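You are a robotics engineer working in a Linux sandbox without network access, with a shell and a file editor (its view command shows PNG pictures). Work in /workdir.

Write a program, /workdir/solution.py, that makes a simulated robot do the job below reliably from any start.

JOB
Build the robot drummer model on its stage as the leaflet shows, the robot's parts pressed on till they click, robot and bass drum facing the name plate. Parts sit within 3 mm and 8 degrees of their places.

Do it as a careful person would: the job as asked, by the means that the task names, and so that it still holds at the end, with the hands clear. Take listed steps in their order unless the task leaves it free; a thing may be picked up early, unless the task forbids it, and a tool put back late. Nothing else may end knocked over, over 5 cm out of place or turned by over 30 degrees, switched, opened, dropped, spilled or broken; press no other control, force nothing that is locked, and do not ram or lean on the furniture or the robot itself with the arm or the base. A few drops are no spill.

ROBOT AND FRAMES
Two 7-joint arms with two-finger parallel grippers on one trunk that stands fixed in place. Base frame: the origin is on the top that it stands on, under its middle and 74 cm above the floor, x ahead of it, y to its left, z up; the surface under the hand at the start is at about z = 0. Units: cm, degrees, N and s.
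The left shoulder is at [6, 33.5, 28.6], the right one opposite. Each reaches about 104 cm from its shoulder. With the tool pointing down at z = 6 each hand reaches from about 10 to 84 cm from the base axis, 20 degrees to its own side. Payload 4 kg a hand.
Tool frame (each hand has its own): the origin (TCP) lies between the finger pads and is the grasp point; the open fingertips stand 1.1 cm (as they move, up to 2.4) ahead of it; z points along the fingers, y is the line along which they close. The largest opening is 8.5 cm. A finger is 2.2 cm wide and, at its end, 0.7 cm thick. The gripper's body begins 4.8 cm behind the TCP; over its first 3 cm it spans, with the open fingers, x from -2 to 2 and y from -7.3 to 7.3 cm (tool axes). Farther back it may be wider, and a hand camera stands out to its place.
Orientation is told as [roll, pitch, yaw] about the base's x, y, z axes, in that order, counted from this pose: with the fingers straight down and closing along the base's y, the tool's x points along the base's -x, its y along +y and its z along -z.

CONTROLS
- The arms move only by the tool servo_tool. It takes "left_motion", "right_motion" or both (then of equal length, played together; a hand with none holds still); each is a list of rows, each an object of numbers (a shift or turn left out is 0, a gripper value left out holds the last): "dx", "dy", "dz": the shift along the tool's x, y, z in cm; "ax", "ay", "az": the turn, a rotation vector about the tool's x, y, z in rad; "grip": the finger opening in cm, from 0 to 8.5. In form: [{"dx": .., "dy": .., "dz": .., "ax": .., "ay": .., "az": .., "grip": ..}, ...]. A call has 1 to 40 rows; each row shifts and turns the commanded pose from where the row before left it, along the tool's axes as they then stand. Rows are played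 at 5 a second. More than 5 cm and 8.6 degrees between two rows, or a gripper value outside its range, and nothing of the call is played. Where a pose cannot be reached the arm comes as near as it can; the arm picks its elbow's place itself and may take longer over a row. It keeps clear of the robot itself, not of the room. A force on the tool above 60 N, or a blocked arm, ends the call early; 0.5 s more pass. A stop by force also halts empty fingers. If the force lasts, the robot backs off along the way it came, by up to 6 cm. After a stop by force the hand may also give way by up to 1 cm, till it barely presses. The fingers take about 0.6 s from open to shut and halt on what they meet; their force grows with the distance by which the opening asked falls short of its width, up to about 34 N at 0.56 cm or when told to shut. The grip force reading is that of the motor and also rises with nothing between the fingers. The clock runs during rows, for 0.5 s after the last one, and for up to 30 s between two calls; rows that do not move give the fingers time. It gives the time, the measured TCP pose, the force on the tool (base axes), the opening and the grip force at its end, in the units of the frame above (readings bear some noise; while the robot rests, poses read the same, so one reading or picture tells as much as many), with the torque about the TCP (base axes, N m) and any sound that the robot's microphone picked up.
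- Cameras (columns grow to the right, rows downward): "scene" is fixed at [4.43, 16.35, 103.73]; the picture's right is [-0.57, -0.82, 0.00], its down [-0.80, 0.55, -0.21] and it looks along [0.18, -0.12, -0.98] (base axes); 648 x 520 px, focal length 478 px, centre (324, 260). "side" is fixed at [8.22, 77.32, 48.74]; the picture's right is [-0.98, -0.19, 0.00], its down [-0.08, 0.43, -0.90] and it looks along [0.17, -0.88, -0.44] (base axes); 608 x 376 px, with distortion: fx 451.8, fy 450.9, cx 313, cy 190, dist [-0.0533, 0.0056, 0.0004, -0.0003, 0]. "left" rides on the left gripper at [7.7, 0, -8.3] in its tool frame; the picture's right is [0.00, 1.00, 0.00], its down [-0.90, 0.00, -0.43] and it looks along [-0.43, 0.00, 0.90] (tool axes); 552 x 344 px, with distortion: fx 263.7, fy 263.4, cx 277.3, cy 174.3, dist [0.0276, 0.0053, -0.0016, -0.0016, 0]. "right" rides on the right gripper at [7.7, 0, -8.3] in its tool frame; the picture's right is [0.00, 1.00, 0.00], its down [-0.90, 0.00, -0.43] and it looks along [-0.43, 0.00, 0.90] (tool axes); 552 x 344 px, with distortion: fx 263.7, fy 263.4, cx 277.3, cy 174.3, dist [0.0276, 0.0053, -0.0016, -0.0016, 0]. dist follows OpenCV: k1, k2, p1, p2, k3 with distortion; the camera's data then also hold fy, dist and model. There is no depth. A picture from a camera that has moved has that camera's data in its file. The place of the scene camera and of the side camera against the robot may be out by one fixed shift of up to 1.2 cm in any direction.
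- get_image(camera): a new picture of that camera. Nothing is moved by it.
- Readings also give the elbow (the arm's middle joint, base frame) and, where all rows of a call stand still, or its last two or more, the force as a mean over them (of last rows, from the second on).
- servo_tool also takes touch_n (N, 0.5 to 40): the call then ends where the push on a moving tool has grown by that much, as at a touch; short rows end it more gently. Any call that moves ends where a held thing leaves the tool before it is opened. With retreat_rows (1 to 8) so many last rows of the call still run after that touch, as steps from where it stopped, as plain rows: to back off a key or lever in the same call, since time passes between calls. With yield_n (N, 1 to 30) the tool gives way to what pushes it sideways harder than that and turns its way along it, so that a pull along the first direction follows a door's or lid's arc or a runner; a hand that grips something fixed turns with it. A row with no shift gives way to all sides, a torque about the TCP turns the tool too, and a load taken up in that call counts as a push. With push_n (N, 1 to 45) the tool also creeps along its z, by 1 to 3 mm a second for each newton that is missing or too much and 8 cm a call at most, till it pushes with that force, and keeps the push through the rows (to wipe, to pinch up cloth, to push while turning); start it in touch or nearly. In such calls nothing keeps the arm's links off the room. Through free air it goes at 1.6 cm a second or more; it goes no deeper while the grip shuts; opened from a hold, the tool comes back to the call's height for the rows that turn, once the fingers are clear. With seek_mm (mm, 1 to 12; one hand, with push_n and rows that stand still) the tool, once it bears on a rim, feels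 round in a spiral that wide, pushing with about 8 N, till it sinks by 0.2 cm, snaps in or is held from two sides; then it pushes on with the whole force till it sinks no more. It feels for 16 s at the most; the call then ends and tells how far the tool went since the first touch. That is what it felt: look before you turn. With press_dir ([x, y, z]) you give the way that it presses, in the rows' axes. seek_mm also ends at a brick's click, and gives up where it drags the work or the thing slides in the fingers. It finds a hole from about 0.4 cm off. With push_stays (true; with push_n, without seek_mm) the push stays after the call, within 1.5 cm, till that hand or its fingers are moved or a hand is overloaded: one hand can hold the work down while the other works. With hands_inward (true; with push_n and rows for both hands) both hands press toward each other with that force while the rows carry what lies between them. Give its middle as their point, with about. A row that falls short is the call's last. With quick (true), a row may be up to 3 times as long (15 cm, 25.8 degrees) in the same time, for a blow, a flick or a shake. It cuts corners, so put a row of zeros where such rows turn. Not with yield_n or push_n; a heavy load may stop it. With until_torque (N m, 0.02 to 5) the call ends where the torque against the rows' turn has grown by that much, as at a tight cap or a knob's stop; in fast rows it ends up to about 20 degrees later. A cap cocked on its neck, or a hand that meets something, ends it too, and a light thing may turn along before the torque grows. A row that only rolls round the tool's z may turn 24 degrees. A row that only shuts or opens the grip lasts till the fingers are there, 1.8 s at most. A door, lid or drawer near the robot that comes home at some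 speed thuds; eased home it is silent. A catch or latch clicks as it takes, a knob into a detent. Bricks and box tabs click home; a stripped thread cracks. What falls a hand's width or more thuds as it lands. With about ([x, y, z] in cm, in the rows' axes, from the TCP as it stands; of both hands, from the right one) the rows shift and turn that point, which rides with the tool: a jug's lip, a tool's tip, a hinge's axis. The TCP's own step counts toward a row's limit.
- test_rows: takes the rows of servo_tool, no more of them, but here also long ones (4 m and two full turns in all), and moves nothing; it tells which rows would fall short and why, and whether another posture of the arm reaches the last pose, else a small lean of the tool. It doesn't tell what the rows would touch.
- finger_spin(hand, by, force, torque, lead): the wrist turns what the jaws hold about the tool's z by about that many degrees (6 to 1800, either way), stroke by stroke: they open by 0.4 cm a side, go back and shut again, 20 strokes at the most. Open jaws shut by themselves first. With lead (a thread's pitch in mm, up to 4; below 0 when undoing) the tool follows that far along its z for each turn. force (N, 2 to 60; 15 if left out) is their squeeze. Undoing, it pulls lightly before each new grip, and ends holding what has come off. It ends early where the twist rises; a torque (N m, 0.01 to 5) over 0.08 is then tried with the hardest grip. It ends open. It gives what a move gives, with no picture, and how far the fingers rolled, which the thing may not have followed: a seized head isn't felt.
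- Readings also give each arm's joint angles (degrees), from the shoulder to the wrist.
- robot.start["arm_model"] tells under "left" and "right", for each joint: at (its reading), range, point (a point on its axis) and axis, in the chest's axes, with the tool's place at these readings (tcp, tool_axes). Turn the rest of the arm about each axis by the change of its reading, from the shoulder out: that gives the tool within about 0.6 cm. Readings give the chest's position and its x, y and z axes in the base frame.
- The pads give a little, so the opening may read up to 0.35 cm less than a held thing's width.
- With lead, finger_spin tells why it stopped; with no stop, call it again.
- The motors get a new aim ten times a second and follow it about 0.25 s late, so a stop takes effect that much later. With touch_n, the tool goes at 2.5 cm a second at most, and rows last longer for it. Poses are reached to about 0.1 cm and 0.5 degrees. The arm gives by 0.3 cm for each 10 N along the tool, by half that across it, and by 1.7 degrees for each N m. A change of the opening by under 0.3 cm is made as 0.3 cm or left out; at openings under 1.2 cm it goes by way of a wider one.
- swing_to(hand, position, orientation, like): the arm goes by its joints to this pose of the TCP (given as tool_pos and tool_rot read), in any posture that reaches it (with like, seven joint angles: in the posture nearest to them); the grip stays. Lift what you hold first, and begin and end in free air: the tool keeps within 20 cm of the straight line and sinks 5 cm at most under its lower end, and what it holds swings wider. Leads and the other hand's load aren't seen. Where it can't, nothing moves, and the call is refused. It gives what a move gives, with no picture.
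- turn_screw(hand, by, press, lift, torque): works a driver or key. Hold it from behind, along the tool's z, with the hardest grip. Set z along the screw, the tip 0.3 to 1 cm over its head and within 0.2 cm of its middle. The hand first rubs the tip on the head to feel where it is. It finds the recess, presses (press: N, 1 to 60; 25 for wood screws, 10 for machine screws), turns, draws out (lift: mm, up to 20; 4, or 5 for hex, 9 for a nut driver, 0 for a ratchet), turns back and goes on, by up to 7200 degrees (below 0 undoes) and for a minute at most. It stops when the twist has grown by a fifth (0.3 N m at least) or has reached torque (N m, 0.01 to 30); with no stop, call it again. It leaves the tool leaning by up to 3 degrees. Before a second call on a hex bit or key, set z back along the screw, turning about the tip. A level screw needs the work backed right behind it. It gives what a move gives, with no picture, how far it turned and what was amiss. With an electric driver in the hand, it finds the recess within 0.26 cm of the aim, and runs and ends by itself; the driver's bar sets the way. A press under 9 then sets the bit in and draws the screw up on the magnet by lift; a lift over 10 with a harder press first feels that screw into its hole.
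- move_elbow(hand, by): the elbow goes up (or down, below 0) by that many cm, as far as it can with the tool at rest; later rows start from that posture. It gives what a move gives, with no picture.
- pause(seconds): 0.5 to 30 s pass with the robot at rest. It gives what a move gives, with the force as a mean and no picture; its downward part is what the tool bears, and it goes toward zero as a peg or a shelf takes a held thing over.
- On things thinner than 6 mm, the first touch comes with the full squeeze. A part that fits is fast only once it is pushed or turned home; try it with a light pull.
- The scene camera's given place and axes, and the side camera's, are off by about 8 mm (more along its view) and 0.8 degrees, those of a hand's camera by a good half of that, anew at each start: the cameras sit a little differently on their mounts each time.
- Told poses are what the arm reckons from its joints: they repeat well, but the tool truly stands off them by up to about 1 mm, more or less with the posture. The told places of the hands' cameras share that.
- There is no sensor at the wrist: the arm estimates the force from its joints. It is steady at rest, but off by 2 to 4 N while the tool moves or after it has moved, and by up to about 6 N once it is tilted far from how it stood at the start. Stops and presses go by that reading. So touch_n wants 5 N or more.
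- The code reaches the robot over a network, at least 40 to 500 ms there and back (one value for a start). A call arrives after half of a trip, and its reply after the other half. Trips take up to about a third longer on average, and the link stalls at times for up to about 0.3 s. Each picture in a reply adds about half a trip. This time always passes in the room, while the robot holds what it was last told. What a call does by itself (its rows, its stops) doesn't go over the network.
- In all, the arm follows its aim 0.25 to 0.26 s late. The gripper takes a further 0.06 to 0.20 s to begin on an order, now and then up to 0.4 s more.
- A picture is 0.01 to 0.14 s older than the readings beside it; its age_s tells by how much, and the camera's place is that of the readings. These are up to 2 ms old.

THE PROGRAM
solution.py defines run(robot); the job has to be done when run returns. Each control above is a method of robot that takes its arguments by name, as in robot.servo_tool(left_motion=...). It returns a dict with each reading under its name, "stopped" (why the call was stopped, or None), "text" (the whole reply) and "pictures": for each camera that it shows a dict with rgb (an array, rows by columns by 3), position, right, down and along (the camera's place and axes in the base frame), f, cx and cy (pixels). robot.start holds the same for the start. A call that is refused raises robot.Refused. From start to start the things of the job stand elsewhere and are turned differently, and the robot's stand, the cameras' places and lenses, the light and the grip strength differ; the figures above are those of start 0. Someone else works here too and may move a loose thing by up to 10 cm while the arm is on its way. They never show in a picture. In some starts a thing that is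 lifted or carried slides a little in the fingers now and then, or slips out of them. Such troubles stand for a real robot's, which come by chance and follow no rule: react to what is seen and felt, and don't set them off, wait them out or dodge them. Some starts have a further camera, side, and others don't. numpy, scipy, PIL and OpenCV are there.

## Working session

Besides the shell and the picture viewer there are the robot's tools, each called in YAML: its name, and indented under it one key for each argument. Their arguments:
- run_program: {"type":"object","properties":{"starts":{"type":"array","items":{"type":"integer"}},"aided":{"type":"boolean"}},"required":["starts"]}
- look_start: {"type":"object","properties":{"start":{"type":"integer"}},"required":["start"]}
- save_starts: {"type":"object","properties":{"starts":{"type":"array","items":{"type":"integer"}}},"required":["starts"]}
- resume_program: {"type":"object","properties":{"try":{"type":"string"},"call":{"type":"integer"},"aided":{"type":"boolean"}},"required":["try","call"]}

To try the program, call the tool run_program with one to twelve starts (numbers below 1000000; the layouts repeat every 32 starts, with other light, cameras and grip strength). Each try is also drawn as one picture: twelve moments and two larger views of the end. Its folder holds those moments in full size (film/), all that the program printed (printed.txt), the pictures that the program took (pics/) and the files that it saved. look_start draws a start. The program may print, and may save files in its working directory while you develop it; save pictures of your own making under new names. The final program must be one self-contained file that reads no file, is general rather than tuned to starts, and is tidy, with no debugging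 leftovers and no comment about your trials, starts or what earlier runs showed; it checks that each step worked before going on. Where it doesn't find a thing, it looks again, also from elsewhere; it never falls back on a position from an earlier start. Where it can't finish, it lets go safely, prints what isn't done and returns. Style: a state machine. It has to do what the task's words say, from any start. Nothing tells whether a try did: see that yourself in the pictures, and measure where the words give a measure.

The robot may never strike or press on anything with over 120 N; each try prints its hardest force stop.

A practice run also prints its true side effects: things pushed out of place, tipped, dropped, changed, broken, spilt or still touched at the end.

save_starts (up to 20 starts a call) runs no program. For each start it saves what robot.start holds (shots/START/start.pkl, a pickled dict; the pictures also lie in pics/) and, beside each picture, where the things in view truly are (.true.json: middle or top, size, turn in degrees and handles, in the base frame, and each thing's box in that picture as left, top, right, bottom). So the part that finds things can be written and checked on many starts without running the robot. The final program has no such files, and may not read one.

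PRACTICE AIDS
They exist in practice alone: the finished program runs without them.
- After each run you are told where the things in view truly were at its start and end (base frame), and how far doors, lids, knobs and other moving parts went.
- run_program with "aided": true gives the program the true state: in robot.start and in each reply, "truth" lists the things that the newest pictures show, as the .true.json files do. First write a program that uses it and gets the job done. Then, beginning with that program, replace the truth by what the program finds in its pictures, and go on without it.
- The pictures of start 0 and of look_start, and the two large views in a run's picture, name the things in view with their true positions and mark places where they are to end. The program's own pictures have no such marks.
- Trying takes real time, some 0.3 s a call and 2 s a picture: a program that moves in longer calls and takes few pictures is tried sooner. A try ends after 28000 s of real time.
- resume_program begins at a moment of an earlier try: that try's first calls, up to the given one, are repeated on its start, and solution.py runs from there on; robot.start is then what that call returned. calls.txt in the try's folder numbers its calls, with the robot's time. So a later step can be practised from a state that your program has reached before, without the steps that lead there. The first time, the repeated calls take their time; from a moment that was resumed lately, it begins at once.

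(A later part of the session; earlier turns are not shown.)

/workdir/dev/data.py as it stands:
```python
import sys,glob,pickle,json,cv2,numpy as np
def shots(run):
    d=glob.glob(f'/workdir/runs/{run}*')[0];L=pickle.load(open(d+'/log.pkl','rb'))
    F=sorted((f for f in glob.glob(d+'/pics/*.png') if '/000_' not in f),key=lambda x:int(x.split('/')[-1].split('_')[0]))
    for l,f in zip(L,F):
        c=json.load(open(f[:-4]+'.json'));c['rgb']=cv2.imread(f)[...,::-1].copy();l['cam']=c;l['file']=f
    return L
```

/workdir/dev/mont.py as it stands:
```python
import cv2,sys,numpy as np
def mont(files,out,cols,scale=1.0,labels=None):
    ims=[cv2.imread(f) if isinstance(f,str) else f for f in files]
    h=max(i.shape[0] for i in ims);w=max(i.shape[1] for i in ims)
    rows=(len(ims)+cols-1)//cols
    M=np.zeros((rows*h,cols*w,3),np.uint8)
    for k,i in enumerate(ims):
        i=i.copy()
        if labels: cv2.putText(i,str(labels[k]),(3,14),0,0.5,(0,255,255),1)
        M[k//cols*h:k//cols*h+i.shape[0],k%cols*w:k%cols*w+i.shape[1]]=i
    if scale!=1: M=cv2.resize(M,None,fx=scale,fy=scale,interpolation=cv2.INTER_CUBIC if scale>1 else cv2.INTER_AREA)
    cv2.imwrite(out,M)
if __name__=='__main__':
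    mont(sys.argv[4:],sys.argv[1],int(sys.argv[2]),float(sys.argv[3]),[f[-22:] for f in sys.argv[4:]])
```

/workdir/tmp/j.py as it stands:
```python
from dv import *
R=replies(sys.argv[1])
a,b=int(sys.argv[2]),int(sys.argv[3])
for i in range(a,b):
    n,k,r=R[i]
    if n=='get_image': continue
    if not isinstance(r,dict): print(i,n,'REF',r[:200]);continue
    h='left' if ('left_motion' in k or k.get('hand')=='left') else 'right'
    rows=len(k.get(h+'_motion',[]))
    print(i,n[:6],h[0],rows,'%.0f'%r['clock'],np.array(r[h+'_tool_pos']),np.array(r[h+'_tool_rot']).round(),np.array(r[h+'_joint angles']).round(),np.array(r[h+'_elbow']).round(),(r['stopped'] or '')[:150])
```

```bash
cd /workdir && python3 dev/sm.py 'runs/024_start9' | head -60; grep -n "left arm" runs/024_start9/log.txt | head -40; cat dev/pv.py; cat dev/dv.py
```

```text
76: 444 #195 FIND left arm left
77: 444 #195 PICK left arm left
81: 464 #203 RECOVER left arm right
83: 466 #206 FIND left arm right
84: 488 #215    confirm left arm True 0.46 False [ 22.19 -40.71   0.73  72.25 -65.6   69.83]
85: 492 #217    confirm left arm True 0.52 True [ 22.13 -40.7    0.74  72.22 -65.46  69.73]
86: 492 #217 PICK left arm right
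90: 512 #224 RECOVER left arm right
92: 513 #227 FIND left arm right
93: 529 #232    confirm left arm True 0.44 False [ 22.19 -40.73   0.71  71.45 -64.63  70.82]
94: 534 #234    confirm left arm True 0.51 False [ 22.11 -40.71   0.74  72.09 -65.12  69.84]
95: 543 #239    confirm left arm True 0.57 True [ 22.16 -40.68   0.75  72.03 -65.08  69.8 ]
96: 543 #239 PICK left arm right
100: 563 #245 RECOVER left arm right
102: 565 #248 SURVEY left arm right
111: 670 #299    confirm left arm True 0.50 True [ 22.08 -40.69   0.72  71.4  -64.53  70.2 ]
116: 670 #299 FIND left arm right
117: 670 #299 PICK left arm right
121: 715 #307 RECOVER left arm right
123: 717 #310 FIND left arm right
124: 759 #330    confirm left arm True 0.47 False [ 22.03 -40.79   0.67  72.   -64.92  69.88]
125: 772 #334    confirm left arm True 0.52 True [ 22.07 -40.73   0.74  72.1  -65.2   69.76]
126: 772 #334 PICK left arm right
130: 784 #339 RECOVER left arm right
132: 786 #342 FIND left arm right
133: 808 #351    confirm left arm True 0.45 False [ 22.01 -40.77   0.68  71.66 -64.26  70.36]
134: 819 #355    confirm left arm True 0.49 False [ 22.05 -40.72   0.73  72.   -64.85  69.88]
135: 824 #357    confirm left arm True 0.53 True [ 22.07 -40.73   0.73  71.84 -64.54  69.96]
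136: 824 #357 PICK left arm right
140: 836 #361 RECOVER left arm right
142: 838 #364 FIND left arm right
143: 861 #373    confirm left arm True 0.46 False [ 22.02 -40.78   0.66  71.49 -63.97  70.53]
144: 873 #377    confirm left arm True 0.50 False [ 22.06 -40.72   0.74  71.86 -64.56  69.97]
145: 877 #379    confirm left arm True 0.52 True [ 22.08 -40.73   0.76  71.82 -64.48  69.96]
146: 877 #379 PICK left arm right
150: 890 #383 RECOVER left arm right
152: 892 #386 SURVEY left arm right
161: 992 #437    confirm left arm True 0.50 True [ 22.07 -40.7    0.7   71.64 -64.72  70.11]
166: 992 #437 FIND left arm right
167: 992 #437 PICK left arm right
# usage: pv.py RUN n1 n2 ... [crop=cx,cy,size] : montage of the get_image calls with those numbers
from dv import *
run=sys.argv[1];R=replies(run);ims=[]
for a in sys.argv[2:]:
    n,*c=a.split(':');n=int(n)
    while R[n][0]!='get_image': n+=1
    im=list(decode(R[n][2])['pictures'].values())[0]['rgb'][...,::-1];im=(255*(im/255.)**.7).astype(np.uint8)
    if c:
        x,y,s=map(int,c[0].split(','));im=cv2.resize(cv2.getRectSubPix(im,(int(s*1.6),s),(x,y)),(640,400),interpolation=cv2.INTER_CUBIC)
    else: im=cv2.resize(im,(640,400),interpolation=cv2.INTER_CUBIC)
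    cv2.putText(im,f'{n} {R[n][1]["camera"]}',(5,18),0,.6,(0,255,255),2);ims.append(im)
mont(ims,'/workdir/tmp/a.png',2)
import sys,time; sys.path[:0]=['/workdir','/workdir/dev']
import glob,re,types,pickle
import numpy as np,cv2
np.set_printoptions(precision=2,suppress=True,linewidth=170)
S=types.ModuleType('S');exec(compile(''.join(open(f).read() for f in sorted(glob.glob('/workdir/dev/src/[0-9]*.py'))),'/workdir/tmp/lib.py','exec'),S.__dict__)
open('/workdir/tmp/lib.py','w').write(''.join(open(f).read() for f in sorted(glob.glob('/workdir/dev/src/[0-9]*.py'))))
from data import shots
from mont import mont
from truth import truth
class H:
    def __init__(s,n): s.name=n;s.mount=np.eye(4)
def pics(run):
    hands={n:H(n) for n in ('left','right')};L=shots(run)
    for l in L:
        l['pic']=S.Picture(hands[l['hand']],l['cam'],[(S.gripper(l['widths'][n]),l['tools'][n]) for n in hands])
    return L,hands
COL=[(0,255,0),(0,128,255),(255,255,0),(255,0,255),(0,0,255),(0,255,255),(255,255,255),(0,255,0),(0,100,255),(255,0,255)]
def draw(pic,placed,centre=None,size=110,scale=4,solids=(),rot=True):
    cam=pic.camera
    if centre is None: centre=pic.project(S.carry(placed[0][1],placed[0][0].centre[None]))[0][0]
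    M=np.array([[scale,0,scale*(size/2-centre[0])],[0,scale,scale*(size/2-centre[1])]],float)
    im=cv2.warpAffine((255*(pic.rgb[...,::-1]/255.)**.8).astype(np.uint8),M,(int(size*scale),int(size*scale)),flags=cv2.INTER_CUBIC)
    for i,(sh,fr) in enumerate(placed):
        P,N,a,b=S.outline(pic,cam,sh,fr,[*solids,*pic.screens,*placed[:i],*placed[i+1:]])
        if not len(P): continue
        uv=pic.project(P)[0]@M[:,:2].T+M[:,2]
        for q,c in zip(uv,sh.colours[a]): cv2.circle(im,(int(q[0]*16),int(q[1]*16)),16,COL[c],-1,cv2.LINE_AA,4)
    return cv2.rotate(im,cv2.ROTATE_180) if rot else im
def calibrate(L,hands,T0,shape,reaches=(14,10,7,5,3,2,2)):
    g=S.Guess(T0,(1,1,.01),(.02,.02,3));m={h:S.Guess(S.EYE,.6,.6) for h in hands.values()}
    P=[l['pic'] for l in L]
    f,c=S.settle([(shape,g,S.EYE)],P,[],reaches,m)
    for h in m: h.mount=h.mount@m[h].pose
    return g.pose,f
def mo(T):
    v=S.to_motion(T);return np.r_[v[:3],np.degrees(v[3:])]

def oldpics(run,hands):
    import json
    out=[]
    for f in sorted(glob.glob(f'/workdir/runs/{run}*/pics/*.png')):
        n=f[:-4].split('_')[-1]
        if n not in hands or '/000_' in f: continue
        c=json.load(open(f[:-4]+'.json'));c['rgb']=cv2.imread(f)[...,::-1].copy()
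        cam=S.pose((7.7,0,-8.3),S.axes((-.4304,0,.9026),(0,1,0)))
        out.append(dict(pic=S.Picture(hands[n],c,[(S.gripper(8.5),S.camera_pose(c)@S.inverse(cam))]),file=f,n=f.split('/')[-1][:3]))
    return out
def true_pose(t,shape):
    return S.pose(t['centre'])@S.turn(S.Z,t['yaw'])@S.pose(-shape.centre*(1,1,0)-(0,0,t['size'][2]/2))
def fitdims(src,call,groups,rounds=(4,3,2,2,2),sig=.15,fixed=()):
    """groups: (pictures, Guess, solids). src: function source."""
    lits=[];
    for li,line in enumerate(src.split('\n')):
        for m in re.finditer(r'(?<![\w.])\d+\.\d+',line): lits.append((li,m.start(),m.end(),float(m.group())))
    keys=sorted({(l[0],l[3]) for l in lits if l[3] not in fixed and '#fix' not in src.split('\n')[l[0]]});x0=np.array([k[1] for k in keys]);x=x0.copy()
    def text(x,fmt='%.5f'):
        L=src.split('\n')
        for li,a,b,v in lits[::-1]:
            if (li,v) in keys: L[li]=L[li][:a]+fmt%x[keys.index((li,v))]+L[li][b:]
        return '\n'.join(L)
    def build(x):
        ns=dict(S.__dict__);exec(text(x),ns);return eval(call,ns)
    for reach in rounds:
        sh=build(x);D=[(build(x+d),build(x-d)) for d in np.eye(len(x))*.004]
        n=len(x)+6*len(groups);A=[];b=[];W=[]
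        for gi,(P,g,sol) in enumerate(groups):
            S.settle([(sh,g,S.EYE)],P,sol,(reach+1,reach))
            for p in P:
                cam=p.camera;pts,nor,own,out=S.outline(p,cam,sh,g.pose,[*sol,*p.screens])
                if not len(pts): continue
                flat=(nor@cam[:3,:3])[:,:2];o,w=S.find_edges(p,p.project(pts)[0],S.unit(flat),sh.colours[own],out,reach)
                pull=nor*(p.focal/((pts-cam[:3,3])@cam[:3,2])/S.length(flat))[:,None]@g.pose[:3,:3];loc=S.carry(S.inverse(g.pose),pts)
                J=np.zeros((len(pts),n));J[:,len(x)+6*gi:len(x)+6*gi+6]=np.c_[pull,np.cross(loc,pull)]
                for k in np.unique(own):
                    m=own==k;V=sh.pieces[k].points;dn=S.length(loc[m][:,None]-V);sup=pull[m]@V.T;sup=(sup-sup.max(1,keepdims=True))/S.length(pull[m])[:,None]
                    ww=np.exp(sup/.01)/(dn+.02);ww/=ww.sum(1,keepdims=True)
                    for j,(a,c) in enumerate(D):
                        dV=(a.pieces[k].points-c.pieces[k].points)/.008
                        if np.abs(dV).max()>1e-3: J[m,j]=((ww@dV)*pull[m]).sum(1)
                A.append(J);b.append(o);W.append(w)
        A=np.vstack(A);b=np.concatenate(b);W=np.concatenate(W)
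        fi=np.r_[np.full(len(x),sig),np.concatenate([g.spread for _,g,_ in groups])]**-2.;c0=np.r_[x-x0,np.concatenate([S.to_motion(g.change) for _,g,_ in groups])];st=np.zeros(n)
        for sc in (reach,reach/2,reach/3,reach/3):
            wt=A.T*W/(1+((b-A@st)/sc)**2);Hs=wt@A+np.diag(fi);st=np.linalg.solve(Hs,wt@b-fi*c0)
        x=x+st[:len(x)]
        for gi,(_,g,_) in enumerate(groups): g.change=g.change@S.from_motion(st[len(x)+6*gi:][:6])
    print(text(x,'%.2f'),'\n  med res %.2f'%np.median(np.abs(b)))
    return build(x)
def source(name,f='/workdir/dev/src/21_parts.py'):
    s=open(f).read();a=s.index(f'def {name}(');return s[a:s.index('\n\n\n',a)]
_R={}
def run13(n):
    if n not in _R:
        L,h=pics(f'013_start{n}');M=pickle.load(open('/workdir/tmp/mounts.pkl','rb'))[f'013_start{n}']
        for k in h: h[k].mount=M[k]
        _R[n]=(L,h)
    return _R[n]
def part_groups(n,name,idx,held,shape,yaw_fix=0,round_=False):
    """on-table group and held group"""
    L,h=run13(n)
    def tp(l,near=None):
        ts=[t for t in l['truth'] if t['name']==name]
        if not ts: return None
        cam=l['pic'].camera
        t=min(ts,key=lambda t:S.angle(S.unit(np.array(t['centre'])-cam[:3,3]),cam[:3,2]))
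        return S.pose(t['centre'])@S.turn(S.Z,t['yaw']+yaw_fix)@S.pose(-shape.centre*(1,1,0)-(0,0,t['size'][2]/2)),t
    G=[]
    T,t=tp(L[idx[0]]);G.append(([L[i]['pic'] for i in idx],S.Guess(T,(.3,.3,.15),(.5,.5,.1 if round_ else 5)),[]))
    if held:
        T,t2=tp(L[held[0]]) or tp(L[held[1]]);G.append(([L[i]['pic'] for i in held],S.Guess(T,(.3,.3,.2),(3,3,.1 if round_ else 5)),[]))
    return G
def show(G,shape,out='/workdir/tmp/a.png',size=110,scale=3.4,cols=4):
    mont([draw(p,[(shape,g.pose)],size=size,scale=scale*1.,rot=False) for P,g,_ in G for p in P],out,cols)
def wire(pic,placed,scale=1.5,gamma=.6):
    im=cv2.resize(pic.rgb[...,::-1].copy(),None,fx=scale,fy=scale,interpolation=cv2.INTER_CUBIC)
    im=(255*(im/255.)**gamma).astype(np.uint8)
    for sh,fr in placed:
      for p in sh.pieces:
        P=S.carry(fr,p.points);loc=(P-pic.camera[:3,3])@pic.camera[:3,2]
        if loc.min()<2: continue
        uv=pic.project(P)[0]*scale
        cv2.polylines(im,[cv2.convexHull(np.int32(uv))],True,(0,255,0),1,cv2.LINE_AA)
    return im
def replies(run):
    d=glob.glob(f'/workdir/runs/{run}')[0];out=[]
    with open(d+'/replies.pkl','rb') as f:
        while True:
            try: out.append(pickle.load(f))
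            except EOFError: break
    return out
def decode(r):
    if isinstance(r,dict):
        r=dict(r);r['pictures']={c:{**p,'rgb':cv2.imdecode(p['rgb'],1)} for c,p in r['pictures'].items()}
    return r
class Replay:
    class Refused(Exception): pass
    class End(BaseException): pass
    def __init__(s,run,stop=None,start=0):
        s.R=replies(run);s.start=decode(s.R[0][2]);s.i=start;s.stop=stop or len(s.R)
    def __getattr__(s,name):
        def call(**k):
            s.i+=1
            if s.i>=min(s.stop,len(s.R)): raise s.End()
            n,_,r=s.R[s.i]
            if n!=name: raise s.End(f'diverged at {s.i}: {n} vs {name}')
            if isinstance(r,str): raise s.Refused(r)
            return decode(r)
        return call
def all_pictures(run,upto=None):
    """cell and the pictures of a run, without replaying the program"""
    rp=Replay(run);cell=S.Cell(rp);P=[]
    for i,(n,k,r) in enumerate(rp.R):
        if n=='get_image':
            rp.i=i-1;p=[h for h in cell.hands if h.name==k['camera']][0].picture();p.n=i;p.truth=r.get('truth');p.clock=cell.reading['clock'];P.append(p)
            if upto and len(P)>=upto: break
        elif isinstance(r,dict): cell.reading=r
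    return cell,P
CLS=np.array([(60,140,60),(60,100,150),(255,120,0),(0,0,255),(0,230,255),(220,255,255),(150,150,150),(30,30,30)],np.uint8)
def classmap(p): return CLS[p.classes.argmax(-1)]
NAMES={'legs':'seated robot legs','torso':'robot torso','right arm':'robot arm','left arm':'robot arm','head':'robot head','snare drum':'model snare drum','floor tom':'model floor tom','bass drum':'model bass drum','large tom':'large model tom','small tom':'small model tom',"large cymbal's stand":'model cymbal stand',"small cymbal's stand":'model cymbal stand','large cymbal':'large model cymbal','small cymbal':'small model cymbal'}
def room(n):
    cell,P=all_pictures(f'015_start{n}');sc=S.Scene(cell);st,bo,le,m=pickle.load(open('/workdir/tmp/rooms.pkl','rb'))[n]
    sc.stage.pose,sc.leaflet.pose,sc.unseen.pose=st,le,None;sc.board.pose=sc.furniture.pose=sc.rack.pose=bo
    for h,k in zip(cell.hands,m): h.mount=k
    return cell,sc,P
def versus(part,T,tr):
    c=S.carry(T,part.shape.centre[None])[0];ts=[t for t in tr if t['name']==NAMES[part.name]]
    if not ts: return 'no truth',False
    t=min(ts,key=lambda t:S.length(c-t['centre']));d=S.length(c-t['centre']);tilt=S.angle(T[:3,2],S.Z);yaw=np.degrees(np.arctan2(T[1,0],T[0,0]))
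    dy=0 if part.kind.is_round else (yaw-t['yaw']+180)%360-180
    return 'd %.2f tilt %3.0f/%3.0f dyaw %4.0f'%(d,tilt,t['tilt'],dy),d<.7 and abs(tilt-t['tilt'])<12 and (abs(dy)<12 or t['tilt']>40)
def staged(n,k):
    cell,sc,P=room(n)
    for p,T in zip(sc.parts,pickle.load(open(f'/workdir/tmp/parts{n}.pkl','rb'))): p.pose=T
    for p in sc.parts[:k]: p.pose=p.seat;p.seated=True
    return cell,sc,S.Planner(cell),sc.parts[k]
def why(cell,hand,part,frame,top=8):
    G,W,C=part.kind.grasps;T=(frame@part.kind.spins[:,None]@G).reshape(-1,4,4);W=np.tile(W,len(part.kind.spins))
    tilt=S.angle(T[:,:3,2],-S.Z);lee=np.min([hand.leeway(f) for f in (T,T@S.BACK,S.LIFT@T)],0);ok=(tilt<72)&(lee>4);print(hand.name,'tilt ok',(tilt<72).sum(),'reach ok',ok.sum())
    idx=np.flatnonzero(ok);things=[t for t in cell.things if t.pose is not None and t is not part];R=np.full((len(things),len(idx)),9.)
    for i,t in enumerate(things):
        for w in np.unique(W[idx]):
            m=W[idx]==w;t0=T[idx[m]]
            for f,sp in ((t0,0),(t0,S.SPARE),(t0@S.shift(z=-2.5),S.SPARE),(t0@S.BACK,S.SPARE),(S.LIFT@t0,0)):
                R[i,m]=np.minimum(R[i,m],cell.clearance(hand,f,w+sp,skip=[o for o in cell.things if o is not t]))
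    for j in np.argsort(-R.min(0))[:top]: print('   g',idx[j]%len(G),'w',W[idx[j]],'tilt %d lee %d'%(tilt[idx[j]],lee[idx[j]]),[(things[i].name,round(float(R[i,j]),2)) for i in np.argsort(R[:,j])[:2]])
def replay(run,stop=None,folder=None):
    import os;folder=folder or '/workdir/tmp';S.pickle=pickle;S.time=time
    exec(open('/workdir/dev/log.py').read(),S.__dict__);S._logged(folder)
    class R(Replay):
        def __getattr__(s,name):
            f=Replay.__getattr__(s,name)
            def call(**k):
                s.n=s.i+1;return f(**k)
            return call
    rp=R(run,stop);rp.n=0;b=S.Builder(rp)
    try: b.run()
    except Replay.End as e: print('end',e)
    return b
def snaps(run):
    out=[]
    with open(glob.glob(f'/workdir/runs/{run}')[0]+'/snaps.pkl','rb') as f:
        while True:
            try: out.append(pickle.load(f))
            except EOFError: return out
class Past:
    """a run's replies and snapshots; at(n) gives a Builder in the state that began last before call n"""
    def __init__(s,run):
        s.rp=Replay(run);s.R=s.rp.R;s.snaps=snaps(run);s.b=S.Builder(s.rp)
    def reading(s,n,move=True):
        while s.R[n][0]=='get_image' or not isinstance(s.R[n][2],dict): n-=1
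        holds={h:h.hold for h in s.b.cell.hands if h.load and move};s.b.cell.reading=s.R[n][2]
        for h,k in holds.items(): h.load.pose=h.tool@k
    def picture(s,n):
        c=s.b.cell;old=c.reading;keep=[(h.load,h.load.pose) for h in c.hands if h.load];s.reading(n);s.rp.i=n-1
        p=[h for h in c.hands if h.name==s.R[n][1]['camera']][0].picture();p.n=n;c.reading=old
        for l,T in keep: l.pose=T
        return p
    def pictures(s,a,b): return [s.picture(n) for n in range(a,b+1) if s.R[n][0]=='get_image']
    def load(s,sn,pictures=False):
        b=s.b;sc=b.scene;vars(b).update(sn['builder']);b.part=None if sn['part'] is None else sc.parts[sn['part']]
        b.hand=next((h for h in b.cell.hands if h.name==sn['hand']),None)
        for t,d in zip(b.cell.things,sn['things']): vars(t).update({k:v for k,v in d.items() if k in('pose','seated','clicked','done','certain','tries')})
        for h,d in zip(b.cell.hands,sn['hands']): vars(h).update({k:v for k,v in d.items() if k!='hold'});h.first_hold=d.get('first_hold',d.get('hold'));h.load=None if d['load'] is None else sc.parts[d['load']]
        s.reading(sn['n'],False)
        if pictures:
            for p,L in zip(sc.parts,sn['pictures']): p.pictures=[s.picture(n) for n in L if n] if p is b.part else []
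        return b
    def at(s,n,state=None,pictures=False): return s.load([sn for sn in s.snaps if sn['n']<=n and state in(None,sn['state'])][-1],pictures)
def why_path(c,hand,end,w,count=8):
    ld=hand.load and (hand.load.shape,hand.hold);start=hand.aim;sr,er=c.clearance(hand,np.array([start,end]),w,ld,[hand.load])
    import collections;K=collections.Counter()
    for k,d in enumerate(c.detours(hand,start,end)):
        path=start[None];res=None
        for stop in [*d,end]:
            if np.allclose(stop,path[-1],atol=1e-3): continue
            legs=[S.glide(path[-1],stop,l) for l in (0,1)];ok=[l for l in legs if hand.leeway(l).min()>min(hand.leeway(start[None])[0]-1,0)]
            if not ok:
                j=hand.posture(legs[0])[0];res='joint%d'%(1+np.minimum(j-S.JOINT_LOW,S.JOINT_HIGH-j).min(0).argmin()),'';break
            path=np.concatenate([path,ok[0]])
        else:
            want=np.minimum(1.7,np.min([h+.1*np.maximum(S.length(path[:,:3,3]-t[:3,3])-6,0) for h,t in((sr,start),(er,end))],0))-.2
            R={t.name:(c.clearance(hand,path,w,ld,[o for o in c.things if o is not t])-want) for t in c.things if t.pose is not None and t is not hand.load}
            n=min(R,key=lambda n:R[n].min());res=n if R[n].min()<0 else 'OK','%.2f at %s'%(R[n].min(),path[R[n].argmin(),:3,3].round())
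        K[res[0]]+=1
        if k<count: print('  ',k,*res,end=';')
    print('\n  ',K)
```

```bash
cd /workdir && cat dev/src/20_models.py dev/src/21_parts.py dev/src/22_kit.py
```

```text
# --------------------------------------------------------------------------------------------- models

OPEN = 8.5
SPARE = 1.5  # how much wider than a part the fingers open to take it


def fingertip_reach(width):
    """How far the fingertips stand ahead of the TCP at this opening."""
    return np.sqrt(5.75 ** 2 - (width / 2 - 0.57) ** 2) - 3.3


def gripper(width):
    return gripper_shape(round(min(float(width), OPEN), 1))


@functools.cache
def gripper_shape(width):
    def prism(half, *outline):
        return Piece(DARK, [(x, y, z) for x in (-half, half) for y, z in outline])

    y, z, shut = width / 2, fingertip_reach(width), 1 - width / OPEN
    knuckle = (6.8 - 0.65 * shut ** 2, -8.7 + 2.5 * shut)
    finger = (block(DARK, (-1.1, 1.1), (y, y + 0.8), (z - 3.75, z)),
              prism(0.8, (y + 0.7, z - 0.5), (y + 1.3, z - 0.9), (y + 1.4, z - 4), (y + 0.7, z - 4)),
              prism(1.35, (y + 0.2, z - 3.8), (y + 1.4, z - 3.1), (y + 3.1, z - 4.7), (y + 3.1, z - 5.6), (y + 0.2, z - 5)),
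              prism(1.95, (y + 0.15, z - 4.1), (y + 1.2, z - 3.8), (y + 1.5, z - 4.7), (2.2, -8), (0.7, -7.6)),
              prism(1.3, (y + 3.15, z - 5), knuckle, (knuckle[0] - 0.3, knuckle[1] - 0.7), (3, -9.2), (y + 1, z - 5)))
    return Shape(*mirrored(*finger, flip=(1, -1, 1)),
                 block(DARK, (-2, 2), (-3.7, 3.7), (-8, -6.3)),
                 disc(DARK, 3.9, (-16, -7.8)),
                 block(DARK, (-5.4, -3), (-1.5, 1.5), (-12.5, -8.5)),
                 block(DARK, (3, 9.8), (-2, 2), (-12.5, -7.6)),
                 block(GREY, (0, 7.5), (-4.6, 4.6), (-18, -14.5)))


def drum(radius, bottom, top, *foot):
    return Shape(disc(RED, radius - 0.09, (bottom + 0.24, top - 0.2)),
                 disc(STEEL, radius, (bottom, bottom + 0.24)),
                 disc(STEEL, radius, (top - 0.2, top)),
                 disc(RED, radius - 0.12, (bottom - 0.002, bottom)),
                 disc(SHINE, radius, (top, top + 0.002)),
                 disc(CREAM, radius - 0.11, (top + 0.002, top + 0.004)), *foot)


def pedestal(radius):
    return disc(STEEL, radius, (0, 1.1)), disc(SHINE, radius, (1.1, 1.102))


def cymbal(radius):
    return Shape(disc(YELLOW, radius, (0.08, 0.35), 1.04),
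                 disc(YELLOW, 1.04, (0.35, 0.8), 0.65),
                 disc(YELLOW, 0.65, (0.8, 1.6)))


def hoop(colour, radius, y):
    return rod(colour, (0, y[0], 3.9), (0, y[1], 3.9), radius)


def square_peg(x, y, z):
    return block(STEEL, (x - 0.25, x + 0.25), (y - 0.25, y + 0.25), (z, z + PEG))


def round_peg(x, y, z):
    return disc(STEEL, 0.24, (z, z + PEG), at=(x, y))


# A part's origin is the mouth of its socket, its z is up and its front faces -y.
PEG = 0.9
LEGS = Shape(block(BLUE, (-1.8, 1.8), (-1.2, 1.2), (3.4, 4.6), 0.22),
             square_peg(0, 0, 4.6),
             block(DARK, (-1.2, 1.2), (-1.2, 1.2), (0, 1.2), 0.15),
             disc(DARK, 1.7, (2.8, 3.45)),
             disc(STEEL, 0.4, (1.2, 2.8)),
             *mirrored(block(BLUE, (0.55, 1.75), (-3.6, -1.2), (3.4, 4.5), 0.27),
                       block(STEEL, (0.65, 1.55), (-3.57, -2.6), (0.7, 3.5), 0.2),
                       block(YELLOW, (0.45, 1.85), (-4.6, -2.4), (0, 0.8), 0.24)))
TORSO = Shape(block(BLUE, (-2, 2), (-1.4, 1.4), (0, 4), 0.32),
              block(PANEL, (-1.3, 1.3), (-1.43, -1.4), (1.2, 3.1)),
              disc(DARK, 0.8, (4, 4.4)),
              square_peg(0, 0, 4.4),
              *mirrored(block(DARK, (2, 3.9), (-0.7, 0.7), (2, 2.4), 0.08), square_peg(3.2, 0, 2.4)))
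ARM = Shape(block(BLUE, (-0.75, 0.75), (-0.75, 0.75), (0, 1.55), 0.26),
            block(STEEL, (-0.45, 0.45), (-2.2, -0.75), (0, 1.05), 0.2),
            block(BLUE, (-0.6, 0.6), (-3.4, -2.2), (0, 1.25), 0.28),
            block(YELLOW, (-0.5, 0.5), (-4.28, -3.4), (0, 1.18), 0.27),
            rod(BROWN, (0, -3.85, 0.85), (0, -5.8, 2.8), 0.15))
HEAD = Shape(block(BLUE, (-1.4, 1.4), (-1.3, 1.3), (0, 2.45), 0.31),
             block(PANEL, (-1.1, 1.1), (-1.33, -1.3), (0.4, 1.9)),
             *mirrored(rod(DARK, (1.4, 0, 1.2), (1.88, 0, 1.2), 0.79),
                       rod(YELLOW, (0.55, -1.33, 1.35), (0.55, -1.36, 1.35), 0.3),
                       rod(DARK, (1.76, 0, 1.7), (1.55, 0, 2.46), 0.15),
                       rod(DARK, (1.55, 0, 2.46), (0.87, 0, 2.8), 0.15),
                       rod(DARK, (0.87, 0, 2.8), (0, 0, 2.89), 0.15)))
SNARE = drum(2.2, 3.6, 4.88, *pedestal(1.5), disc(STEEL, 0.24, (1.1, 3.6)))
FLOOR_TOM = drum(2.3, 1.2, 5.2, disc(STEEL, 1.5, (0, 1.2)))
LARGE_TOM = drum(2, 1.1, 3.5, disc(STEEL, 1, (0, 1.1)))
SMALL_TOM = drum(1.5, 1.1, 2.7, disc(STEEL, 1, (0, 1.1)))
BASS = Shape(block(DARK, (-2, 2), (-1.8, 1.8), (0, 1.1), 0.17),
             hoop(RED, 2.7, (-1.73, 1.73)), hoop(RED, 2.68, (2, 2.002)),
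             hoop(STEEL, 2.78, (-2, -1.73)), hoop(STEEL, 2.78, (1.73, 2)),
             hoop(CREAM, 2.68, (-2.002, -2)), hoop(DARK, 1.17, (-2.004, -2.002)), hoop(YELLOW, 0.39, (-2.006, -2.004)),
             disc(STEEL, 0.25, (6.6, 7.4)),
             block(STEEL, (-3.2, 3.2), (-0.55, 0.55), (7.4, 7.8)),
             *mirrored(round_peg(2.6, 0, 7.8)))
STAND = Shape(*pedestal(1.39), disc(STEEL, 0.24, (1.1, 10.75)), disc(DARK, 0.58, (4.5, 6.5)), disc(DARK, 0.7, (9.4, 9.9)))
STAGE_MARKS = Shape(block(YELLOW, (-3.55, 3.55), (-9.51, -9.5), (0.25, 1.25)),
                    square_peg(0, 5.8, 1.6), square_peg(0, -5.2, 1.6),
                    *mirrored(round_peg(6.6, 2.8, 1.6), round_peg(9.8, -5.2, 1.6)))
STAGE_SLAB = Shape(block(DARK, (-12.5, 12.5), (-9.5, 9.5), (0, 1.6), 0.45))
STAGE_FLOOR = Shape(*STAGE_SLAB.pieces,
                    block(BROWN, (-11.8, 11.8), (-8.8, 8.8), (1.6, 1.602)),
                    *mirrored(block(CREAM, (10.89, 11.11), (-8.11, 8.11), (1.602, 1.604))),
                    *mirrored(block(CREAM, (-11.11, 11.11), (7.89, 8.11), (1.602, 1.604)), flip=(1, -1, 1)))
STAGE = Shape(*STAGE_FLOOR.pieces, *STAGE_MARKS.pieces)
BOARD_TOP = 0.9
BOARD = Shape(block(GREEN, (-15.5, 15.5), (-39, 39), (0, BOARD_TOP)), block(GREY, (-60, 60), (-90, 90), (-4, 0)))
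# Counted from the leaflet's foot and the board's middle line: the wall, what stands at the table's ends, the rack above.
FURNITURE = Shape(block(GREY, (20, 26), (-90, 90), (0, 90)),
                  block(CREAM, (-33, 0), (47.6, 80), (0, 9.2)), block(CREAM, (-34.5, 19), (-85, -47.6), (0, 4)))
RACK = Shape(Piece(BROWN, block(BROWN, (-14.7, 20), (-55, 55), (66.8, 100), 0.1).points))
LEAFLET_PLANE = turn(Y, -62.5)
LEAFLET, LEAFLET_FACE = (Shape(block(CREAM, (0, 29.7), (-21, 21), (-depth, 0), place=LEAFLET_PLANE)) for depth in (4, 0.05))
TRUNK = Shape(disc(GREY, 4.8, (0, 9)), block(DARK, (-10, 6.5), (-3, 3), (9, 13.5)), rod(DARK, (0, 0, 10), (-6, 0, 90), 3),
              *mirrored(disc(GREY, 4.8, (0, 33), at=(6, 33.3)), flip=(1, -1, 1)))


class Kind:
    """A sort of part: its shape, the colours that give it away and the places where it can be gripped.

    A grip is a point, the line along which the fingers close, the width there and a cost. The robot's parts
    click, and have a crown: the height of the spot over the socket that can be pressed.
    """

    def __init__(self, shape, key, grips, is_round=False, crown=None):
        self.shape, self.key, self.grips, self.is_round, self.crown = shape, key, grips, is_round, crown
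        self.spins = turn(Z, np.arange(0, 360, 20) if is_round else [0])

    def guess(self, frame, shifts, leans, parent=None, start=None):
        return Guess(frame, shifts, (leans, leans, 0.1 if self.is_round else max(leans, 2.5)), parent, start)

    def alike(self, frame, other, degrees=30):
        """Whether two poses show the part turned the same way."""
        return (angle(frame[:3, :3].T, other[:3, :3].T)[2 * self.is_round:] < degrees).all()

    def keyed(self):
        """The points of the skin that have the key colours."""
        points, _, owners, _ = self.shape.skin
        return points[np.isin(self.shape.colours[owners], self.key)]

    def twins(self):
        """The turns about its main body that may leave a part looking much the same."""
        heart = (self.keyed.min(0) + self.keyed.max(0)) / 2
        turns = turn(X, [0, 90, 180]) if self.is_round else CUBE_TURNS
        return pose(heart) @ turns @ pose(-heart)

    def grasps(self):
        """The tool poses, in the part's frame, from which the fingers can close on it; their widths and costs."""
        found = []
        bites = (1.3, 0.8, 0.4, 0.1) if self.is_round else (1.3, 0.8, 0.4, 0.1, -0.2)
        for (centre, across, width, cost), bite in itertools.product(self.grips, bites):
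            first = axes(X if across is Z else -Z, np.cross(across, X if across is Z else -Z))
            tools = pose(centre) @ turn(across, np.arange(0, 181, 15) if self.is_round else np.arange(0, 360, 10))
            tools = (tools @ pose(rotation=first) @ shift(z=bite - fingertip_reach(width)))[:, None] @ turn(Z, [0, 180])
            tools = tools.reshape(-1, 4, 4)
            for opening, back, need in ((width + 0.3, 0, 0.04), *((width + SPARE, back, 0.2) for back in (0, 1.5, 3, 5))):
                tools = tools[gripper(opening).gap(self.shape, inverse(tools @ shift(z=-back))) > need]
            touching = gripper(width - 0.3).gap(self.shape, inverse(tools)) < -0.1
            found += [(tool, width, cost + 0.7 / (bite + 0.35)) for tool in tools[touching]]
        return tuple(np.array(column) for column in zip(*found))


class Thing:
    """Something in the room, with its pose if that is known, and the berth that the hands give it."""

    def __init__(self, name, shape, place=None, berth=0.15):
        self.name, self.shape, self.pose, self.berth = name, shape, place, berth

    @property
    def centre(self):
        return carry(self.pose, self.shape.centre[None])[0]


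class Part(Thing):
    """A part of the model, its seat on its parent, and how far it has got."""

    def __init__(self, name, kind, parent, seat):
        super().__init__(name, kind.shape)
        self.kind, self.parent, self.offset = kind, parent, shift(*seat)
        self.pictures = []  # those that show it where it now lies
        self.certain = False  # whether they leave no doubt which way round it lies
        self.seated = self.clicked = self.done = False
        self.tries = 0

    @property
    def seat(self):
        """Where the part belongs; a round part keeps the turn that it has."""
        seat = self.parent.pose @ self.offset
        if self.kind.is_round and self.pose is not None:
            return pose(seat[:3, 3], axes(seat[:3, 2], np.cross(self.pose[:3, 1], self.pose[:3, 2] + 1.01 * seat[:3, 2])))
        return seat

    @property
    def misfit(self):
        """How far the part is from its seat: sideways and upward in cm, and in degrees."""
        error = to_motion(inverse(self.seat) @ self.pose)
        return length(error[:2]), error[2], np.degrees(length(error[3:]))

    @property
    def in_place(self):
        """Whether it sits on its seat; a part that is still to be pressed home may stand a little proud."""
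        sideways, height, degrees = self.misfit
        proud = 0.5 if self.kind.crown and not self.clicked else 0
        return np.hypot(sideways, max(height - proud, -height, 0)) < 0.28 and degrees < 7

    def crosses(self, twin):
        """Whether this part and one of the same kind would pass each other on the ways to their seats."""
        return (self.centre - twin.centre)[1] * (self.seat - twin.seat)[1, 3] < 0

    def trade(self, twin):
        """Swaps places with a part of the same kind."""
        for name in ('pose', 'pictures', 'certain'):
            mine = getattr(self, name)
            setattr(self, name, getattr(twin, name))
            setattr(twin, name, mine)


def drum_kind(shape, radius, bottom, top, foot):
    grips = [((0, 0, (bottom + top) / 2), X, 2 * radius, 0), ((0, 0, top - 0.5), X, 2 * radius, 0.5),
             ((0, 0, -0.2), X, 2 * foot, 1)]
    return Kind(shape, (RED, CREAM), grips, is_round=True)


def cymbal_kind(radius):
    return Kind(cymbal(radius), (YELLOW,), [((0, 0, 1.25), X, 1.3, 0), ((0, 0, 0.1), X, 2 * radius, 8)], is_round=True)


def kit(stage):
    """The parts in the leaflet's order."""
    legs = Part('legs', Kind(LEGS, (BLUE,), [((0, 0, 4), X, 3.6, 0), ((0, -2.4, 3.95), X, 3.5, 3), ((0, 0, 0.6), X, 2.4, 4),
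                                             ((0, -1.2, 3.95), Y, 4.8, 3), ((0, -2.9, 2.25), Z, 4.5, 3)], crown=5.5),
                stage, (0, 5.8, 1.6))
    torso = Part('torso', Kind(TORSO, (BLUE,), [((0, 0, 2.9), Y, 2.85, 0), ((0, 0, 1.1), Y, 2.85, 1), ((0, 0, 0.5), X, 4, 2),
                                                 ((2.2, 0, 2), Z, 4, 3), ((-2.2, 0, 2), Z, 4, 3)],
                               crown=5.3), legs, (0, 0, 4.6))
    arm = Kind(ARM, (BLUE,), [((0, -2.9, 0.65), X, 1.2, 0), ((0, 0.3, 0.78), Z, 1.55, 1), ((0, 0.3, 0.78), X, 1.5, 2),
                              ((0, -2.2, 0.63), Z, 1.25, 2)], crown=1.55)
    head = Kind(HEAD, (BLUE,), [((0, 0, 1.3), Y, 2.65, 0), ((0, 0, 1.2), X, 3.8, 0.5)], crown=2.5)
    bass = Part('bass drum', Kind(BASS, (RED, CREAM), [((0, 0, 5.1), Y, 4, 0), ((0, 0, 3.9), X, 5.6, 2)]), stage, (0, -5.2, 1.6))
    stand = Kind(STAND, (DARK,), [((0, 0, 9.65), X, 1.4, 2), ((0, 0, 5.5), X, 1.2, 0), ((0, 0, 4.8), X, 1.2, 0.7),
                                  ((0, 0, 0.6), X, 2.8, 1)], is_round=True)
    stands = [Part(f'{size} cymbal\'s stand', stand, stage, (x, -5.2, 1.6)) for size, x in (('large', -9.8), ('small', 9.8))]
    return [legs, torso,
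            Part('right arm', arm, torso, (-3.2, 0, 2.4)), Part('left arm', arm, torso, (3.2, 0, 2.4)),
            Part('head', head, torso, (0, 0, 4.4)),
            Part('snare drum', drum_kind(SNARE, 2.2, 3.6, 4.9, 1.5), stage, (6.6, 2.8, 1.6)),
            Part('floor tom', drum_kind(FLOOR_TOM, 2.3, 1.2, 5.2, 1.5), stage, (-6.6, 2.8, 1.6)),
            bass,
            Part('large tom', drum_kind(LARGE_TOM, 2, 1.1, 3.5, 1), bass, (-2.6, 0, 7.8)),
            Part('small tom', drum_kind(SMALL_TOM, 1.5, 1.1, 2.7, 1), bass, (2.6, 0, 7.8)),
            *stands,
            Part('large cymbal', cymbal_kind(2.9), stands[0], (0, 0, 9.8)),
            Part('small cymbal', cymbal_kind(2.1), stands[1], (0, 0, 9.8))]
```

```bash
cd /workdir && sed -n 70,100p runs/024_start9/log.txt; dev/py tmp/j.py 024_start9 195 226; dev/py dev/pv.py 024_start9 199 213 215 217 220 223
```

```text
 412 #186 PRESS right arm right
 412 #186    no way right [39.74  1.56 17.36] [ 0. -0. -1.]
 439 #190    stop left row 10 ( [39.8   1.54 13.64] [-1.4  0.2  1.8] 
 441 #191    push (28,) {} [ 0.06 -0.04 -0.17] snap [-5.6  4.4 26.7] 
 444 #193 CHECK right arm left
 444 #195    measure 2 [0.77 0.63 0.59] stage [-0.03  0.06 -0.03] [ 0.01 -0.02 -0.02  0.01 -0.08 -0.09] [-0.01 -0.01  0.    0.09 -0.05 -0.2 ]
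 444 #195 FIND left arm left
 444 #195 PICK left arm left
 460 #201    refine True 0.64 [ 0.03  0.01  0.01  0.1  -1.15 -0.11]
 464 #203    stop right row 7 (r [ 24.14 -41.42   3.36] [-0.6 -1.8  0.9] 
 464 #203   !! the fingers met something on the way
 464 #203 RECOVER left arm right
 466 #206    measure 2 [0.87] stage [ 0.01 -0.02 -0.01]
 466 #206 FIND left arm right
 488 #215    confirm left arm True 0.46 False [ 22.19 -40.71   0.73  72.25 -65.6   69.83]
 492 #217    confirm left arm True 0.52 True [ 22.13 -40.7    0.74  72.22 -65.46  69.73]
 492 #217 PICK left arm right
 508 #222    refine True 0.61 [ 0.02 -0.01 -0.01  0.12 -0.6   0.02]
 512 #224    stop right row 6 (r [ 24.32 -41.31   3.35] [-0.8 -1.5  2.1] 
 512 #224   !! the fingers met something on the way
 512 #224 RECOVER left arm right
 513 #227    measure 2 [0.86] stage [ 0.    0.05 -0.  ]
 513 #227 FIND left arm right
 529 #232    confirm left arm True 0.44 False [ 22.19 -40.73   0.71  71.45 -64.63  70.82]
 534 #234    confirm left arm True 0.51 False [ 22.11 -40.71   0.74  72.09 -65.12  69.84]
 543 #239    confirm left arm True 0.57 True [ 22.16 -40.68   0.75  72.03 -65.08  69.8 ]
 543 #239 PICK left arm right
 559 #243    refine True 0.60 [ 0.01  0.04  0.01  0.14 -0.79  0.1 ]
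 563 #245    stop right row 6 (r [ 24.25 -41.25   3.36] [ 0.1 -0.8  0.8] 
 563 #245   !! the fingers met something on the way
 563 #245 RECOVER left arm right
196 servo_ l 9 447 [23.99 13.97 24.01] [  -0.   -0. -170.] [ 62.  -2.  16. 122.   1.  60. -57.] [ 6. 34. 71.] 
197 servo_ r 18 451 [ 25.8  -30.56  24.58] [-19. -36. -94.] [ 19.  18. -16. 113.  18.  88.  38.] [ 19. -29.  68.] 
198 servo_ r 4 453 [ 25.97 -28.73  23.7 ] [   3.  -55. -123.] [ 31.  31. -11. 108.  20.  96.   7.] [ 25. -22.  65.] 
199 swing_ r 0 454 [ 25.96 -28.81  23.76] [   2.  -55. -123.] [ 38.  30.  -1. 108.  18.  95.  12.] [ 23. -20.  65.] 
200 servo_ r 29 460 [ 27.09 -41.07   6.52] [   1.  -43. -178.] [  0.  46.  14. 111.   2.  65.  14.] [ 36. -33.  58.] 
202 servo_ r 2 462 [ 25.03 -41.39   4.27] [  -1.  -43. -177.] [ -2.  48.  13. 115.   2.  59.  16.] [ 37. -34.  57.] 
203 servo_ r 8 464 [ 24.14 -41.42   3.36] [  -1.  -42. -177.] [ -2.  49.  13. 117.   2.  56.  16.] [ 38. -35.  56.] stopped in row 7 (right hand): the force on the tool changed by as much as was asked; the commanded pose now lies on the row's line, as far along as t
204 servo_ r 6 466 [ 27.55 -41.29   6.97] [  -1.  -42. -177.] [ -1.  45.  13. 110.   2.  66.  16.] [ 36. -34.  58.] 
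207 servo_ r 13 470 [ 31.7 -59.4  15.8] [ 13. -35. 140.] [-21.  45.  27.  84.  -2.  88.  12.] [ 34. -44.  58.] 
208 move_e r 0 471 [ 31.68 -59.41  15.8 ] [ 13. -35. 140.] [-26.  44.  18.  84.   3.  88.   6.] [ 32. -46.  59.] 
209 servo_ r 2 472 [ 31.73 -60.59  16.67] [ 13. -29. 135.] [-27.  40.  19.  86.   1.  84.   4.] [ 30. -46.  61.] 
210 swing_ r 0 474 [ 31.75 -60.7   16.64] [ 13. -29. 135.] [-38.  40.   2.  85.  10.  85.  -5.] [ 27. -50.  61.] 
211 servo_ r 12 477 [ 31.97 -62.03  23.97] [ -0.  -0. 100.] [-42.  15.   9. 102.  -3.  63. -29.] [ 14. -41.  69.] 
212 servo_ l 22 482 [ 27.46 -38.31   7.33] [ 32. -11. 162.] [ 60.  62.  -3.  56. -36.  50. -26.] [25.  1. 48.] 
214 servo_ l 28 488 [ 25.5  -33.84   5.75] [-14.  -7.  -8.] [ 65.  58. -19.  66.  24.  45. 100.] [22.  1. 51.] 
216 servo_ r 12 492 [ 24.25 -44.95   7.92] [ -0. -22.  83.] [-51.  26.   5. 135. -27.  40. -17.] [ 17. -48.  66.] 
218 servo_ l 9 495 [ 33.56 -20.28  20.23] [-9. -7. -8.] [ 50.  39. -24.  75.  19.  59. 113.] [23. 13. 62.] 
219 swing_ l 0 497 [ 33.5  -20.26  20.17] [-8. -7. -8.] [ 61.  37.  -3.  76.   3.  57. 124.] [19. 11. 62.] 
220 servo_ l 14 500 [32.1  14.   23.96] [ -0.   0. -10.] [ 33.   7.  -3. 113.   0.  60. 154.] [10. 31. 70.] 
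221 servo_ r 34 508 [ 27.2 -41.1   6.5] [   1.  -43. -178.] [-17.  46. -12. 110.  16.  68.  -3.] [ 35. -43.  58.] 
223 servo_ r 2 510 [ 25.13 -41.26   4.27] [   0.  -43. -177.] [-18.  48. -11. 114.  17.  62.  -4.] [ 36. -43.  57.] 
224 servo_ r 8 512 [ 24.32 -41.31   3.35] [   0.  -43. -178.] [-18.  49. -10. 116.  18.  60.  -4.] [ 36. -43.  56.] stopped in row 6 (right hand): the force on the tool changed by as much as was asked; the commanded pose now lies on the row's line, as far along as t
225 servo_ r 5 513 [ 27.66 -41.18   7.08] [   0.  -43. -177.] [-18.  46. -11. 109.  15.  69.  -2.] [ 35. -43.  58.] 
```

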